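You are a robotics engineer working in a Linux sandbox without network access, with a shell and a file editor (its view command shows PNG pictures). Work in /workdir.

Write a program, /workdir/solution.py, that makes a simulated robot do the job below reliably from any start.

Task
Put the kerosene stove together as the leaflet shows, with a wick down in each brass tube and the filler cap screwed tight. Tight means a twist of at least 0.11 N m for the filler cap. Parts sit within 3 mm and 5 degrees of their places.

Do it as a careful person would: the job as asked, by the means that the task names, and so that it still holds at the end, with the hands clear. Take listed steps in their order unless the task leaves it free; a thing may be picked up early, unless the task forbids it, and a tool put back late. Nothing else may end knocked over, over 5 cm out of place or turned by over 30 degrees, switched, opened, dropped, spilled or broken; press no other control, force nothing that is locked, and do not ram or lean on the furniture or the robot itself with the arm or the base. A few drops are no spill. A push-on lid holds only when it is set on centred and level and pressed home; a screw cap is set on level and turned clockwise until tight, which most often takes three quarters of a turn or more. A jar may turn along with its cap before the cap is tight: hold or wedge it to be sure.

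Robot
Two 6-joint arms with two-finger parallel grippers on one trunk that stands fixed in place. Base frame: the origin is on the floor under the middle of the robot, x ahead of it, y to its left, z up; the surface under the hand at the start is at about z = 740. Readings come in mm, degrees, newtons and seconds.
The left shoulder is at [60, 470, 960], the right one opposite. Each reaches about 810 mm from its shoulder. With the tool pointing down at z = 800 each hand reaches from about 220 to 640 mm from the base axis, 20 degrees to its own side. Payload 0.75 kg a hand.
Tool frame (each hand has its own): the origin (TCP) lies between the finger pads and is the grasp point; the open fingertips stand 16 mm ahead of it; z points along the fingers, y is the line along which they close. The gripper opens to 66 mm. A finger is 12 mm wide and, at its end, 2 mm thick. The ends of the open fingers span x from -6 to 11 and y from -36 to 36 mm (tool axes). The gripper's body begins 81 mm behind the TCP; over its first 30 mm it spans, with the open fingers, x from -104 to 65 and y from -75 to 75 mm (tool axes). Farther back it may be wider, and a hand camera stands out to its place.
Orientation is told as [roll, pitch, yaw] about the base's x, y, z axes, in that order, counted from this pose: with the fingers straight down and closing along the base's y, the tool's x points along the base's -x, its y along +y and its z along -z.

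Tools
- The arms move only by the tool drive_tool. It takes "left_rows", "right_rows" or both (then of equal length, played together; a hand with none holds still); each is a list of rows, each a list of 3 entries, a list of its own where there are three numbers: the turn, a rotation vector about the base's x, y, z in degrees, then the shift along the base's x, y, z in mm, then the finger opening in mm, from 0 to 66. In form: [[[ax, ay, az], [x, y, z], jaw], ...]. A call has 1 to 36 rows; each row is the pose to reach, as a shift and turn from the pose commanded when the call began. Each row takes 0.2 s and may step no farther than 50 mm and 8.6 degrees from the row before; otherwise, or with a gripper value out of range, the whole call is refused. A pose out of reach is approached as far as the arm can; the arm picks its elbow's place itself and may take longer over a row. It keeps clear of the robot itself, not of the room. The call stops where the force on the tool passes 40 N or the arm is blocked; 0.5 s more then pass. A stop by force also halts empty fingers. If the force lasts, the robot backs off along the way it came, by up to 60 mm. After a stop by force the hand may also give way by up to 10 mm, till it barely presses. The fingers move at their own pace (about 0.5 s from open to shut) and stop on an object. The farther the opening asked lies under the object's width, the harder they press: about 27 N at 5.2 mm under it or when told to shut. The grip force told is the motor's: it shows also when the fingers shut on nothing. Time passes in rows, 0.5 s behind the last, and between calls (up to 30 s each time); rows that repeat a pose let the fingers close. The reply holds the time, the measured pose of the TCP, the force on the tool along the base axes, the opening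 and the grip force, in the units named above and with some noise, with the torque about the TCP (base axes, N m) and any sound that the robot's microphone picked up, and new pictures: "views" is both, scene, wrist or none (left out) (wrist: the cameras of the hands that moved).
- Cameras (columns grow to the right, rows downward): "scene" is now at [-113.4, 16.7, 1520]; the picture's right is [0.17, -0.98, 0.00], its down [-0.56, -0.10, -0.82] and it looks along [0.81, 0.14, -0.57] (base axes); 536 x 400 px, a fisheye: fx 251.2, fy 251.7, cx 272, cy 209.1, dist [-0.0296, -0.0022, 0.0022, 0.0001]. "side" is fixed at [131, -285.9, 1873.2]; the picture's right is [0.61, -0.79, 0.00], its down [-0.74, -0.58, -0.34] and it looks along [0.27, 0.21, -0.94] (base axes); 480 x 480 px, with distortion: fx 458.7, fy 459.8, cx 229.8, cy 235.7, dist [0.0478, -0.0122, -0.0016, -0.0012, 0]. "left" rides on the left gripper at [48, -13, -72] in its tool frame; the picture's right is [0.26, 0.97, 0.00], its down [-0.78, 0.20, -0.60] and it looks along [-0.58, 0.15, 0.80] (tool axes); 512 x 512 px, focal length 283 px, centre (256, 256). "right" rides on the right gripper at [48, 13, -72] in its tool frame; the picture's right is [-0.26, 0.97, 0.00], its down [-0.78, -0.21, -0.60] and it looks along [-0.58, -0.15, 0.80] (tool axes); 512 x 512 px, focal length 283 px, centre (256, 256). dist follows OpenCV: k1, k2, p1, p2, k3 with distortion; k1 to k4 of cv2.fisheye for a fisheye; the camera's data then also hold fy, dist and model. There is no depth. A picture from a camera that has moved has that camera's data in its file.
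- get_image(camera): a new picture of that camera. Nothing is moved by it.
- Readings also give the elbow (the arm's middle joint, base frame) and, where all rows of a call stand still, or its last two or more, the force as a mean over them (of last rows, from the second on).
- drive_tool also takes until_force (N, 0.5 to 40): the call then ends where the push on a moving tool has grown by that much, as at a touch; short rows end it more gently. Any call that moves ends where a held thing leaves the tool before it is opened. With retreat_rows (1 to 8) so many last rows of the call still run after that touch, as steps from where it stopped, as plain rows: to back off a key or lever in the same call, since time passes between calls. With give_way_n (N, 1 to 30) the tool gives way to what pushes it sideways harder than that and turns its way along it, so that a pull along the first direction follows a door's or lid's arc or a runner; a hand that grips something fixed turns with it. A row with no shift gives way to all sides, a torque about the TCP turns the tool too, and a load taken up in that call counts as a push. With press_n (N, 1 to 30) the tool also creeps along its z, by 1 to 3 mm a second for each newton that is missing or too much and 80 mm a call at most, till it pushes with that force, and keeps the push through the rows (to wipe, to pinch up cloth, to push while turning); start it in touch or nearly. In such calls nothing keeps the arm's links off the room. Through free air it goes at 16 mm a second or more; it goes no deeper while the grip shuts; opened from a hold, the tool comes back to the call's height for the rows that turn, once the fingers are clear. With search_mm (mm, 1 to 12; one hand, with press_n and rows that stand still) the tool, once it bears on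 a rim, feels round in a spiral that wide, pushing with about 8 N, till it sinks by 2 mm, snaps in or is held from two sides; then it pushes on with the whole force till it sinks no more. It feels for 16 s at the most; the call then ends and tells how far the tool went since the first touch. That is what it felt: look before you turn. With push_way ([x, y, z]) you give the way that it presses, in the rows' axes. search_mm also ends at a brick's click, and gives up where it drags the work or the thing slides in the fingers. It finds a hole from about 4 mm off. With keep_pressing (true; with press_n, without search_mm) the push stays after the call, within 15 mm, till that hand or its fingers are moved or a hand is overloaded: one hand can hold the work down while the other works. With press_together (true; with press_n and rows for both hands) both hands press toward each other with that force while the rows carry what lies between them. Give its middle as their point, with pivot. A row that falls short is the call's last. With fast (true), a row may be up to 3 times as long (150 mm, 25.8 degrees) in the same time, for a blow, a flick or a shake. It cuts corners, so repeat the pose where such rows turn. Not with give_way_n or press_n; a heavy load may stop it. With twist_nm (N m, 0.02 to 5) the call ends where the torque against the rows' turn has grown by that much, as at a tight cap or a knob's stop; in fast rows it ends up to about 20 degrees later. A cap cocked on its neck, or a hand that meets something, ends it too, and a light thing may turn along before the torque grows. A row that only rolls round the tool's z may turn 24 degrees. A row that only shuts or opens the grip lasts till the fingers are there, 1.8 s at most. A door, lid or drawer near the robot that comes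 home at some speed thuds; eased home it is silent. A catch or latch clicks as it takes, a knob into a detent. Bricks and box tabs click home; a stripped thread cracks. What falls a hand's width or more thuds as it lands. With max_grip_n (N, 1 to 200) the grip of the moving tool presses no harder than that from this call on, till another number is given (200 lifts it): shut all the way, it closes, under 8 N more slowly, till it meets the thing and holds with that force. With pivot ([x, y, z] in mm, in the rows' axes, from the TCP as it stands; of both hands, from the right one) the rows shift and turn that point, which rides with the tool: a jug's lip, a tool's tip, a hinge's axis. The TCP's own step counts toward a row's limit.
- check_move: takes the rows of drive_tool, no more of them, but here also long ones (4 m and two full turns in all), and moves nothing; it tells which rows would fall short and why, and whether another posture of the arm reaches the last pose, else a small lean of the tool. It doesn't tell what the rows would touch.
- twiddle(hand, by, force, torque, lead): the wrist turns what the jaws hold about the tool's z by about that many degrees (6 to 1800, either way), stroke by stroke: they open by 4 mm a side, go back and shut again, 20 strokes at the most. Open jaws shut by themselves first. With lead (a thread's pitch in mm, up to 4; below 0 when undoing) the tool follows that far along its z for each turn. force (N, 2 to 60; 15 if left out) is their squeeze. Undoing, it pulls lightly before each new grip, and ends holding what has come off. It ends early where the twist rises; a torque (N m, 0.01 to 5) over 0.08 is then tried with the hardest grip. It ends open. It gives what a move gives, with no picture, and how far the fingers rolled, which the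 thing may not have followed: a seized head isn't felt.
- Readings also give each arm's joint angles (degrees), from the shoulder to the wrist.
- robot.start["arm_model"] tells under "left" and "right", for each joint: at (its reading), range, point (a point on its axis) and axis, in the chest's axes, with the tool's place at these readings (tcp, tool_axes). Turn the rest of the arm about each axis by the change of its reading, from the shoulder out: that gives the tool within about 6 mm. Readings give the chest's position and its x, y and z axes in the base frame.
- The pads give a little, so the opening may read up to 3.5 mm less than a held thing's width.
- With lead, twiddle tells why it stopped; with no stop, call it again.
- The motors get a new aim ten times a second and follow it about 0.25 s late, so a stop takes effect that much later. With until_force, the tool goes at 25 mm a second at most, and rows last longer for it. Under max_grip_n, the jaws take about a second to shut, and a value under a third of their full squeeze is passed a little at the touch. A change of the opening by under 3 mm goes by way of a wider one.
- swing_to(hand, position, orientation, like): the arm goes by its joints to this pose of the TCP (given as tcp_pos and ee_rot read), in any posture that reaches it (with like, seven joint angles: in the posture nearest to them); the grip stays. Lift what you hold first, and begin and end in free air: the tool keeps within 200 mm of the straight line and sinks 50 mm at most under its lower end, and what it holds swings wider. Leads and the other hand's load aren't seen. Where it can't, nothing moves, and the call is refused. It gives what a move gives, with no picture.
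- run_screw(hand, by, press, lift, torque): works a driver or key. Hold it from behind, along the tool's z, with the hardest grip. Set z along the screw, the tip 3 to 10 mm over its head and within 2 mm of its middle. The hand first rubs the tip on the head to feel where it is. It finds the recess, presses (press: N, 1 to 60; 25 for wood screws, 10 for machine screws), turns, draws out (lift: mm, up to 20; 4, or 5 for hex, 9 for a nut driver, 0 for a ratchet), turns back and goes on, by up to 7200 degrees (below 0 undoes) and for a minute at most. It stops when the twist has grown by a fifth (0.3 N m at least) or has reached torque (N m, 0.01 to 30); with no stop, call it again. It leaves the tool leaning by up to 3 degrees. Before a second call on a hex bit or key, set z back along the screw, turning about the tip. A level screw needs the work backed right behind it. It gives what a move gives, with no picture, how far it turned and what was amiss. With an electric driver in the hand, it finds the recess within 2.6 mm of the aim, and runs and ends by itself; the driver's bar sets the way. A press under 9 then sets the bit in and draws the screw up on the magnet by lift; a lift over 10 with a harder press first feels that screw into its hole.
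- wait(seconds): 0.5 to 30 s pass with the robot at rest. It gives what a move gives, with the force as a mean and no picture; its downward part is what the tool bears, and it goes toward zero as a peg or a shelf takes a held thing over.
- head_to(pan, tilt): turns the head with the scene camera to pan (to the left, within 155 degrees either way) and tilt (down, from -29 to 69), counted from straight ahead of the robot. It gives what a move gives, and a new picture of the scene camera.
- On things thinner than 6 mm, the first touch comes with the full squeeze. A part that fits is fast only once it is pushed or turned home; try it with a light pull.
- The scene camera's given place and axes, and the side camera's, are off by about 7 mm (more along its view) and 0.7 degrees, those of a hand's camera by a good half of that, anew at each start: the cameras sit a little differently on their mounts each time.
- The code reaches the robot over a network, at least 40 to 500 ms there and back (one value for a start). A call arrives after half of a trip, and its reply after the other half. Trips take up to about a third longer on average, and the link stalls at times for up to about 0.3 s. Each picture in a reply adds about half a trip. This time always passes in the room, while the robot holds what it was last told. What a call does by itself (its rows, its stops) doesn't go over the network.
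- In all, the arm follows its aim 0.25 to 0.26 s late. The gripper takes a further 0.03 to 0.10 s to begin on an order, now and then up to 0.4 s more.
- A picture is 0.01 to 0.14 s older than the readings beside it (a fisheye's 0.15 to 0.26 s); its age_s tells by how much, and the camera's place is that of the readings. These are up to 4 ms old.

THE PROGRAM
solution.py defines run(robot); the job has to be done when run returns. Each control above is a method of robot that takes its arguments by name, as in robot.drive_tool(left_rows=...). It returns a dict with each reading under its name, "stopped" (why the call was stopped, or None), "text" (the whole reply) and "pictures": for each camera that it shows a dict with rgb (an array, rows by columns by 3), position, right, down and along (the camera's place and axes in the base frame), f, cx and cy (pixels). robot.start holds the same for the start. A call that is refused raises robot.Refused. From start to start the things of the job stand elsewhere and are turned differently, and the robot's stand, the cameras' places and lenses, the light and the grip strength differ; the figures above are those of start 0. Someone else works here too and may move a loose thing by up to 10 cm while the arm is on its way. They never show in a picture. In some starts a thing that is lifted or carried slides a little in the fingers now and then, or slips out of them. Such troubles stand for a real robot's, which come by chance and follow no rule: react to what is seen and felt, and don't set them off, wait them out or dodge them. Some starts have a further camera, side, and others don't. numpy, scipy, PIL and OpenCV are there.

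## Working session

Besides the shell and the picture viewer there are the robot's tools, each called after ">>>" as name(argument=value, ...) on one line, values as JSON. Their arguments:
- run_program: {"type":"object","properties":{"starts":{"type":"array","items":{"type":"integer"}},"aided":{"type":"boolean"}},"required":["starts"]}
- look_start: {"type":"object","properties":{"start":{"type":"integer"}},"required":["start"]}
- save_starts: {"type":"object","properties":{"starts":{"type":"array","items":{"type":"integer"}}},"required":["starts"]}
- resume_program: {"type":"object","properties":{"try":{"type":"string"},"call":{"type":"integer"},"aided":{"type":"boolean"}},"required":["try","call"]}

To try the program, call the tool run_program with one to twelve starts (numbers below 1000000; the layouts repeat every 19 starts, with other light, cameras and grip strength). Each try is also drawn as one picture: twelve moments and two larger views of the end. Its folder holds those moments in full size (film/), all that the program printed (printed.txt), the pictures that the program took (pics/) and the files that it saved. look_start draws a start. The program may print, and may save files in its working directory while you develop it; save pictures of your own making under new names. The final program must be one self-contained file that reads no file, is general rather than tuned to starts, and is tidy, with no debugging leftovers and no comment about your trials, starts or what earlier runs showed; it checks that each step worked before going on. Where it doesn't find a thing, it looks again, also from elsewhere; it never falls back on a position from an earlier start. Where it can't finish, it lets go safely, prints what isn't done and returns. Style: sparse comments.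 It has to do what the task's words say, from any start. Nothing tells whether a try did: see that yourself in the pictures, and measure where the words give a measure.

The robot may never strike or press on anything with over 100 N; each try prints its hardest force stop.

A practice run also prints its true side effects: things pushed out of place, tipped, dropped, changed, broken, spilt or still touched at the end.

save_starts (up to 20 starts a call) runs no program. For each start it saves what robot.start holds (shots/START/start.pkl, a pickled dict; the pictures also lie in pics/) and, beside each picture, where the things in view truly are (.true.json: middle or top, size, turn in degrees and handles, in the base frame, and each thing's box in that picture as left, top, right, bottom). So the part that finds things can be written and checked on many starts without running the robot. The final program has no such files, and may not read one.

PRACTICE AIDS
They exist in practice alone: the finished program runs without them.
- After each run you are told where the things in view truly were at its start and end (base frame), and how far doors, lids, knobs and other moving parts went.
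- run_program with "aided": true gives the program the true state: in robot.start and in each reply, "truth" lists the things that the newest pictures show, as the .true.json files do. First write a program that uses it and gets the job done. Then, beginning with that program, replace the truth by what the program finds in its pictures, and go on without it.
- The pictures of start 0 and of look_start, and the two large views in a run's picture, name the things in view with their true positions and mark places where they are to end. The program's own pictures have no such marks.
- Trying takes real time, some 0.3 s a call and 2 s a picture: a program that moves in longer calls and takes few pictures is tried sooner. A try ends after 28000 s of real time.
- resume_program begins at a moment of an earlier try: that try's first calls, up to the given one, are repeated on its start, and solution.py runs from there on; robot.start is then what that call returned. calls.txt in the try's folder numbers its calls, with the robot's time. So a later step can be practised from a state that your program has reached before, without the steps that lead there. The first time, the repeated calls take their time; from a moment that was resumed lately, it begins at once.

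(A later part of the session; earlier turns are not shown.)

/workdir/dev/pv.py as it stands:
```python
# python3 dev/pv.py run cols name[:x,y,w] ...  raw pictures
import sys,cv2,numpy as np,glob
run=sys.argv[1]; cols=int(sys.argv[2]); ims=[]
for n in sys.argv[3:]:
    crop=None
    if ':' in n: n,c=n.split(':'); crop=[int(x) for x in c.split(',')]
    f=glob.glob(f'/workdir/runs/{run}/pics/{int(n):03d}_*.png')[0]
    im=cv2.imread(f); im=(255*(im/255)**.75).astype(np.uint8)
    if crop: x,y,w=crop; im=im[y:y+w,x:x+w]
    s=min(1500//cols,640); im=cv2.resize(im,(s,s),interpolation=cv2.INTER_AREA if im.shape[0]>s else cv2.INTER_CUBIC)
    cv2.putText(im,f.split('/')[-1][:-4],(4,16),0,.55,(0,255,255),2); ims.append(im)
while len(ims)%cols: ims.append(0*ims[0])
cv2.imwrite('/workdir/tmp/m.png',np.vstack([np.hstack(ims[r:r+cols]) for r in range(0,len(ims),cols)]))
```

View /workdir/runs/038_start408/film.png

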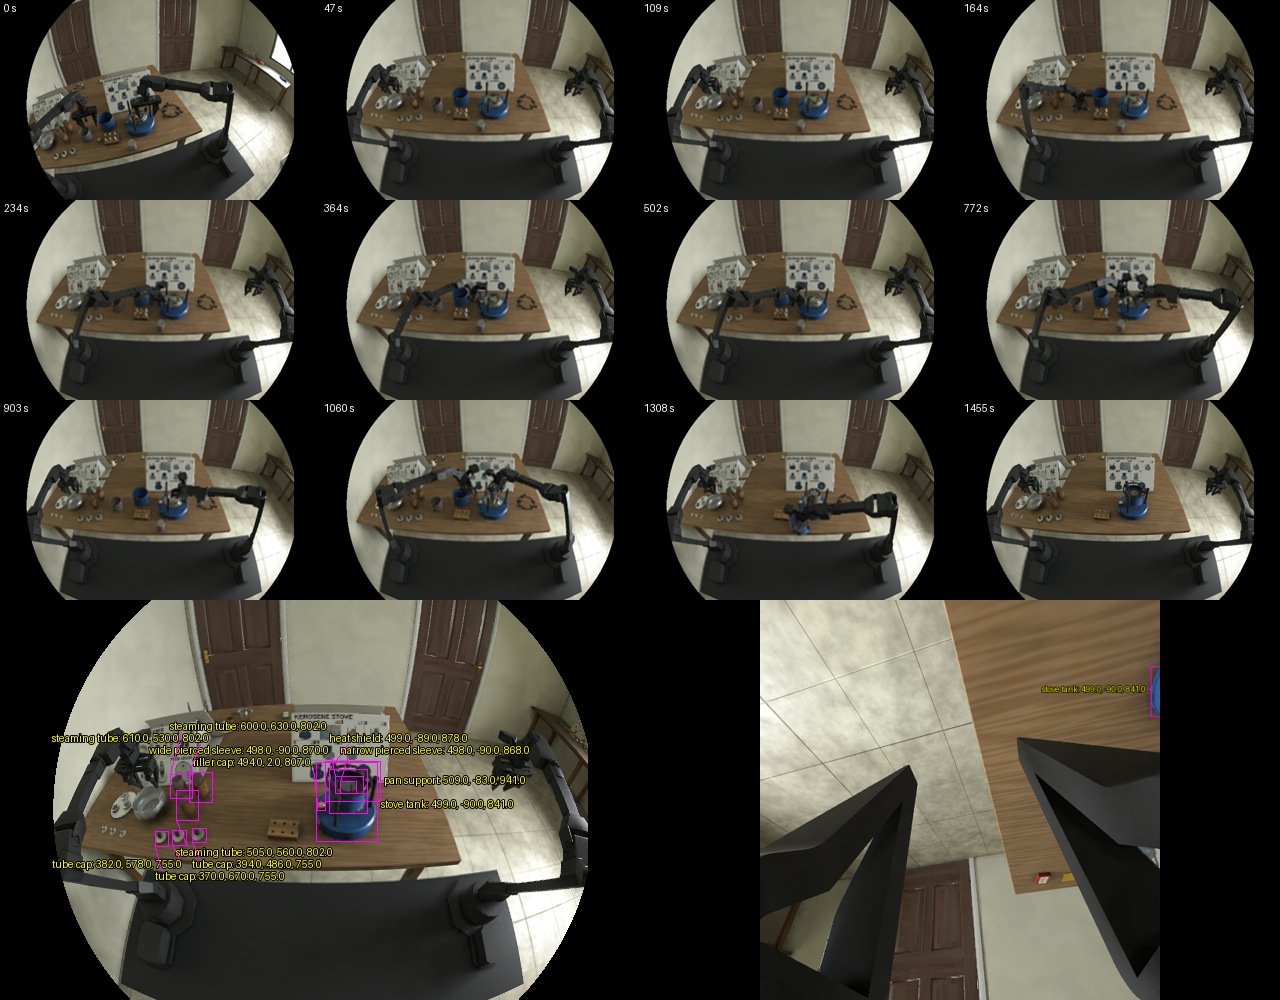

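```bash
cd /workdir; ls runs/038_start408 runs/038_start408/film; ls runs/038_start408/pics | tr '\n' ' '; echo; ls runs/038_start404/pics | tr '\n' ' '; echo; ls runs/038_start410/pics | tr '\n' ' '
```

```text
runs/038_start408:
calls.txt
film
film.png
pics
printed.txt
solution.py

runs/038_start408/film:
00_0s.png
01_47s.png
02_109s.png
03_164s.png
04_234s.png
05_364s.png
06_502s.png
07_772s.png
08_903s.png
09_1060s.png
10_1308s.png
11_1455s.png
000_left.json 000_left.png 000_right.json 000_right.png 000_scene.json 000_scene.png 000_side.json 000_side.png 006_scene.json 006_scene.png 009_right.json 009_right.png 014_left.json 014_left.png 016_left.json 016_left.png 021_right.json 021_right.png 025_left.json 025_left.png 029_left.json 029_left.png 031_left.json 031_left.png 035_right.json 035_right.png 038_right.json 038_right.png 041_right.json 041_right.png 043_right.json 043_right.png 048_left.json 048_left.png 050_left.json 050_left.png 053_left.json 053_left.png 055_left.json 055_left.png 058_left.json 058_left.png 060_left.json 060_left.png 069_left.json 069_left.png 077_left.json 077_left.png 081_right.json 081_right.png 082_left.json 082_left.png 087_right.json 087_right.png 088_left.json 088_left.png 096_right.json 096_right.png 100_left.json 100_left.png 102_left.json 102_left.png 110_left.json 110_left.png 132_left.json 132_left.png 151_left.json 151_left.png 172_left.json 172_left.png 189_left.json 189_left.png 205_left.json 205_left.png 222_left.json 222_left.png 240_left.json 240_left.png 245_left.json 245_left.png 251_left.json 251_left.png 259_left.json 259_left.png 261_left.json 261_left.png 263_left.json 263_left.png 267_left.json 267_left.png 272_left.json 272_left.png 275_right.json 275_right.png 276_left.json 276_left.png 281_right.json 281_right.png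 282_left.json 282_left.png 292_right.json 292_right.png 293_left.json 293_left.png 296_right.json 296_right.png 299_right.json 299_right.png 301_right.json 301_right.png 309_right.json 309_right.png 315_right.json 315_right.png 318_left.json 318_left.png 319_right.json 319_right.png 322_left.json 322_left.png 323_right.json 323_right.png 330_left.json 330_left.png 331_right.json 331_right.png 334_left.json 334_left.png 337_left.json 337_left.png 339_left.json 339_left.png 346_left.json 346_left.png 351_left.json 351_left.png 354_right.json 354_right.png 355_left.json 355_left.png 360_right.json 360_right.png 361_left.json 361_left.png 365_right.json 365_right.png 366_left.json 366_left.png 369_right.json 369_right.png 372_right.json 372_right.png 374_right.json 374_right.png 378_right.json 378_right.png 386_right.json 386_right.png 389_left.json 389_left.png 390_right.json 390_right.png 395_left.json 395_left.png 396_right.json 396_right.png 405_left.json 405_left.png 406_right.json 406_right.png 409_left.json 409_left.png 412_right.json 412_right.png 414_right.json 414_right.png 416_right.json 416_right.png 419_right.json 419_right.png 423_right.json 423_right.png 427_left.json 427_left.png 428_right.json 428_right.png 432_left.json 432_left.png 433_right.json 433_right.png 439_left.json 439_left.png 440_right.json 440_right.png 443_left.json 443_left.png 446_right.json 446_right.png 448_right.json 448_right.png 453_right.json 453_right.png 457_right.json 457_right.png 460_left.json 460_left.png 461_right.json 461_right.png 463_left.json 463_left.png 464_right.json 464_right.png 472_left.json 472_left.png 473_right.json 473_right.png 476_left.json 476_left.png 480_right.json 480_right.png 482_right.json 482_right.png 487_right.json 487_right.png 492_right.json 492_right.png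 495_left.json 495_left.png 496_right.json 496_right.png 500_left.json 500_left.png 501_right.json 501_right.png 505_left.json 505_left.png 506_right.json 506_right.png 510_left.json 510_left.png 513_left.json 513_left.png 515_left.json 515_left.png 520_left.json 520_left.png 528_right.json 528_right.png 529_left.json 529_left.png 532_right.json 532_right.png 533_left.json 533_left.png 540_right.json 540_right.png 541_left.json 541_left.png 547_right.json 547_right.png 549_right.json 549_right.png 555_right.json 555_right.png 563_right.json 563_right.png 566_left.json 566_left.png 567_right.json 567_right.png 570_left.json 570_left.png 571_right.json 571_right.png 579_left.json 579_left.png 580_right.json 580_right.png 583_left.json 583_left.png 586_left.json 586_left.png 588_left.json 588_left.png 593_left.json 593_left.png 600_right.json 600_right.png 601_left.json 601_left.png 604_right.json 604_right.png 605_left.json 605_left.png 612_right.json 612_right.png 613_left.json 613_left.png 619_right.json 619_right.png 622_right.json 622_right.png 628_right.json 628_right.png 632_right.json 632_right.png 635_left.json 635_left.png 636_right.json 636_right.png 640_left.json 640_left.png 641_right.json 641_right.png 646_left.json 646_left.png 647_right.json 647_right.png 650_left.json 650_left.png 653_right.json 653_right.png 655_right.json 655_right.png 663_right.json 663_right.png 670_right.json 670_right.png 674_left.json 674_left.png 675_right.json 675_right.png 679_left.json 679_left.png 680_right.json 680_right.png 688_left.json 688_left.png 689_right.json 689_right.png 692_left.json 692_left.png 
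000_left.json 000_left.png 000_right.json 000_right.png 000_scene.json 000_scene.png 000_side.json 000_side.png 006_scene.json 006_scene.png 009_right.json 009_right.png 014_left.json 014_left.png 017_left.json 017_left.png 022_right.json 022_right.png 027_left.json 027_left.png 032_right.json 032_right.png 037_left.json 037_left.png 041_right.json 041_right.png 044_right.json 044_right.png 047_right.json 047_right.png 049_right.json 049_right.png 053_left.json 053_left.png 056_left.json 056_left.png 058_left.json 058_left.png 061_left.json 061_left.png 065_right.json 065_right.png 068_right.json 068_right.png 071_right.json 071_right.png 080_right.json 080_right.png 084_left.json 084_left.png 085_right.json 085_right.png 089_left.json 089_left.png 090_right.json 090_right.png 101_left.json 101_left.png 105_right.json 105_right.png 107_right.json 107_right.png 110_right.json 110_right.png 127_right.json 127_right.png 145_right.json 145_right.png 164_right.json 164_right.png 182_right.json 182_right.png 200_right.json 200_right.png 216_right.json 216_right.png 222_right.json 222_right.png 230_right.json 230_right.png 238_right.json 238_right.png 240_right.json 240_right.png 242_right.json 242_right.png 248_right.json 248_right.png 255_right.json 255_right.png 259_left.json 259_left.png 260_right.json 260_right.png 263_left.json 263_left.png 264_right.json 264_right.png 270_left.json 270_left.png 271_right.json 271_right.png 274_left.json 274_left.png 278_right.json 278_right.png 280_right.json 280_right.png 283_right.json 283_right.png 288_right.json 288_right.png 292_left.json 292_left.png 293_right.json 293_right.png 298_left.json 298_left.png 299_right.json 299_right.png 304_left.json 304_left.png 305_right.json 305_right.png 308_left.json 308_left.png 312_right.json 312_right.png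 314_right.json 314_right.png 317_right.json 317_right.png 323_right.json 323_right.png 327_left.json 327_left.png 328_right.json 328_right.png 330_left.json 330_left.png 331_right.json 331_right.png 337_left.json 337_left.png 338_right.json 338_right.png 341_left.json 341_left.png 344_right.json 344_right.png 348_left.json 348_left.png 350_left.json 350_left.png 355_left.json 355_left.png 360_left.json 360_left.png 364_right.json 364_right.png 365_left.json 365_left.png 369_right.json 369_right.png 370_left.json 370_left.png 378_right.json 378_right.png 379_left.json 379_left.png 382_right.json 382_right.png 385_left.json 385_left.png 388_left.json 388_left.png 391_left.json 391_left.png 397_left.json 397_left.png 400_right.json 400_right.png 401_left.json 401_left.png 404_right.json 404_right.png 405_left.json 405_left.png 414_right.json 414_right.png 415_left.json 415_left.png 418_right.json 418_right.png 421_right.json 421_right.png 424_left.json 424_left.png 426_left.json 426_left.png 430_left.json 430_left.png 438_left.json 438_left.png 441_right.json 441_right.png 442_left.json 442_left.png 444_right.json 444_right.png 445_left.json 445_left.png 454_right.json 454_right.png 455_left.json 455_left.png 458_right.json 458_right.png 461_right.json 461_right.png 463_right.json 463_right.png 466_right.json 466_right.png 471_right.json 471_right.png 474_left.json 474_left.png 475_right.json 475_right.png 478_left.json 478_left.png 479_right.json 479_right.png 487_left.json 487_left.png 488_right.json 488_right.png 491_left.json 491_left.png 494_left.json 494_left.png 496_left.json 496_left.png 499_left.json 499_left.png 507_scene.json 507_scene.png 509_left.json 509_left.png 511_left.json 511_left.png 513_left.json 513_left.png 515_left.json 515_left.png 518_left.json 518_left.png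 526_right.json 526_right.png 527_left.json 527_left.png 531_right.json 531_right.png 532_left.json 532_left.png 536_right.json 536_right.png 537_left.json 537_left.png 542_right.json 542_right.png 544_right.json 544_right.png 549_right.json 549_right.png 553_right.json 553_right.png 557_left.json 557_left.png 558_right.json 558_right.png 561_left.json 561_left.png 562_right.json 562_right.png 567_left.json 567_left.png 568_right.json 568_right.png 571_left.json 571_left.png 575_left.json 575_left.png 577_left.json 577_left.png 581_left.json 581_left.png 588_right.json 588_right.png 589_left.json 589_left.png 595_right.json 595_right.png 596_left.json 596_left.png 602_right.json 602_right.png 603_left.json 603_left.png 609_right.json 609_right.png 611_right.json 611_right.png 616_right.json 616_right.png 621_right.json 621_right.png 624_left.json 624_left.png 625_right.json 625_right.png 627_left.json 627_left.png 628_right.json 628_right.png 636_left.json 636_left.png 637_right.json 637_right.png 640_left.json 640_left.png 644_right.json 644_right.png 646_right.json 646_right.png 649_right.json 649_right.png 655_right.json 655_right.png 658_left.json 658_left.png 659_right.json 659_right.png 661_left.json 661_left.png 662_right.json 662_right.png 670_left.json 670_left.png 671_right.json 671_right.png 674_left.json 674_left.png 
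000_left.json 000_left.png 000_right.json 000_right.png 000_scene.json 000_scene.png 000_side.json 000_side.png 006_scene.json 006_scene.png 009_left.json 009_left.png 012_left.json 012_left.png 014_left.json 014_left.png 018_right.json 018_right.png 023_left.json 023_left.png 028_right.json 028_right.png 033_left.json 033_left.png 038_right.json 038_right.png 040_right.json 040_right.png 043_right.json 043_right.png 045_right.json 045_right.png 049_left.json 049_left.png 052_left.json 052_left.png 054_left.json 054_left.png 057_left.json 057_left.png 059_left.json 059_left.png 062_left.json 062_left.png 069_left.json 069_left.png 077_left.json 077_left.png 081_right.json 081_right.png 082_left.json 082_left.png 085_right.json 085_right.png 086_left.json 086_left.png 094_right.json 094_right.png 098_left.json 098_left.png 100_left.json 100_left.png 108_left.json 108_left.png 125_left.json 125_left.png 141_left.json 141_left.png 157_left.json 157_left.png 178_left.json 178_left.png 193_left.json 193_left.png 212_left.json 212_left.png 229_left.json 229_left.png 235_left.json 235_left.png 240_left.json 240_left.png 248_left.json 248_left.png 252_left.json 252_left.png 254_left.json 254_left.png 257_left.json 257_left.png 263_left.json 263_left.png 267_right.json 267_right.png 268_left.json 268_left.png 270_right.json 270_right.png 271_left.json 271_left.png 279_right.json 279_right.png 280_left.json 280_left.png 283_right.json 283_right.png 287_left.json 287_left.png 289_left.json 289_left.png 292_left.json 292_left.png 297_left.json 297_left.png 301_right.json 301_right.png 302_left.json 302_left.png 305_right.json 305_right.png 306_left.json 306_left.png 313_right.json 313_right.png 314_left.json 314_left.png 317_right.json 317_right.png 321_left.json 321_left.png 323_left.json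 323_left.png 329_left.json 329_left.png 333_left.json 333_left.png 337_right.json 337_right.png 338_left.json 338_left.png 342_right.json 342_right.png 343_left.json 343_left.png 347_right.json 347_right.png 348_left.json 348_left.png 351_right.json 351_right.png 354_left.json 354_left.png 357_left.json 357_left.png 363_left.json 363_left.png 370_left.json 370_left.png 373_right.json 373_right.png 374_left.json 374_left.png 378_right.json 378_right.png 379_left.json 379_left.png 387_right.json 387_right.png 388_left.json 388_left.png 391_right.json 391_right.png 394_left.json 394_left.png 396_left.json 396_left.png 401_left.json 401_left.png 406_left.json 406_left.png 409_right.json 409_right.png 410_left.json 410_left.png 413_right.json 413_right.png 414_left.json 414_left.png 418_right.json 418_right.png 419_left.json 419_left.png 422_right.json 422_right.png 426_left.json 426_left.png 428_left.json 428_left.png 431_left.json 431_left.png 437_left.json 437_left.png 440_right.json 440_right.png 441_left.json 441_left.png 443_right.json 443_right.png 444_left.json 444_left.png 451_right.json 451_right.png 452_left.json 452_left.png 455_right.json 455_right.png 458_left.json 458_left.png 460_left.json 460_left.png 464_left.json 464_left.png 468_left.json 468_left.png 472_right.json 472_right.png 473_left.json 473_left.png 476_right.json 476_right.png 477_left.json 477_left.png 482_right.json 482_right.png 483_left.json 483_left.png 486_right.json 486_right.png 489_left.json 489_left.png 491_left.json 491_left.png 497_left.json 497_left.png 504_left.json 504_left.png 507_right.json 507_right.png 508_left.json 508_left.png 512_right.json 512_right.png 513_left.json 513_left.png 520_right.json 520_right.png 521_left.json 521_left.png 524_right.json 524_right.png 527_left.json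 527_left.png 530_left.json 530_left.png 534_left.json 534_left.png 540_scene.json 540_scene.png 542_left.json 542_left.png 544_left.json 544_left.png 546_left.json 546_left.png 548_left.json 548_left.png 553_left.json 553_left.png 558_left.json 558_left.png 562_right.json 562_right.png 563_left.json 563_left.png 567_right.json 567_right.png 568_left.json 568_left.png 576_right.json 576_right.png 577_left.json 577_left.png 580_right.json 580_right.png 583_right.json 583_right.png 585_right.json 585_right.png 589_right.json 589_right.png 597_left.json 597_left.png 598_right.json 598_right.png 602_left.json 602_left.png 603_right.json 603_right.png 606_left.json 606_left.png 607_right.json 607_right.png 613_left.json 613_left.png 615_left.json 615_left.png 621_left.json 621_left.png 625_left.json 625_left.png 628_right.json 628_right.png 629_left.json 629_left.png 633_right.json 633_right.png 634_left.json 634_left.png 641_right.json 641_right.png 642_left.json 642_left.png 645_right.json 645_right.png 
```

```bash
cd /workdir; python3 dev/pv.py 038_start408 3 476 510 692; cp tmp/m.png tmp/m1.png; python3 dev/pv.py 038_start404 3 499 509 515; cp tmp/m.png tmp/m2.png; python3 dev/pv.py 038_start410 3 534 542 548; python3 - <<'E'
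import cv2,numpy as np
cv2.imwrite('/workdir/tmp/m.png',np.vstack([cv2.imread('/workdir/tmp/%s.png'%n) for n in ('m1','m2','m')]))
E
```

```text
(no output)
```

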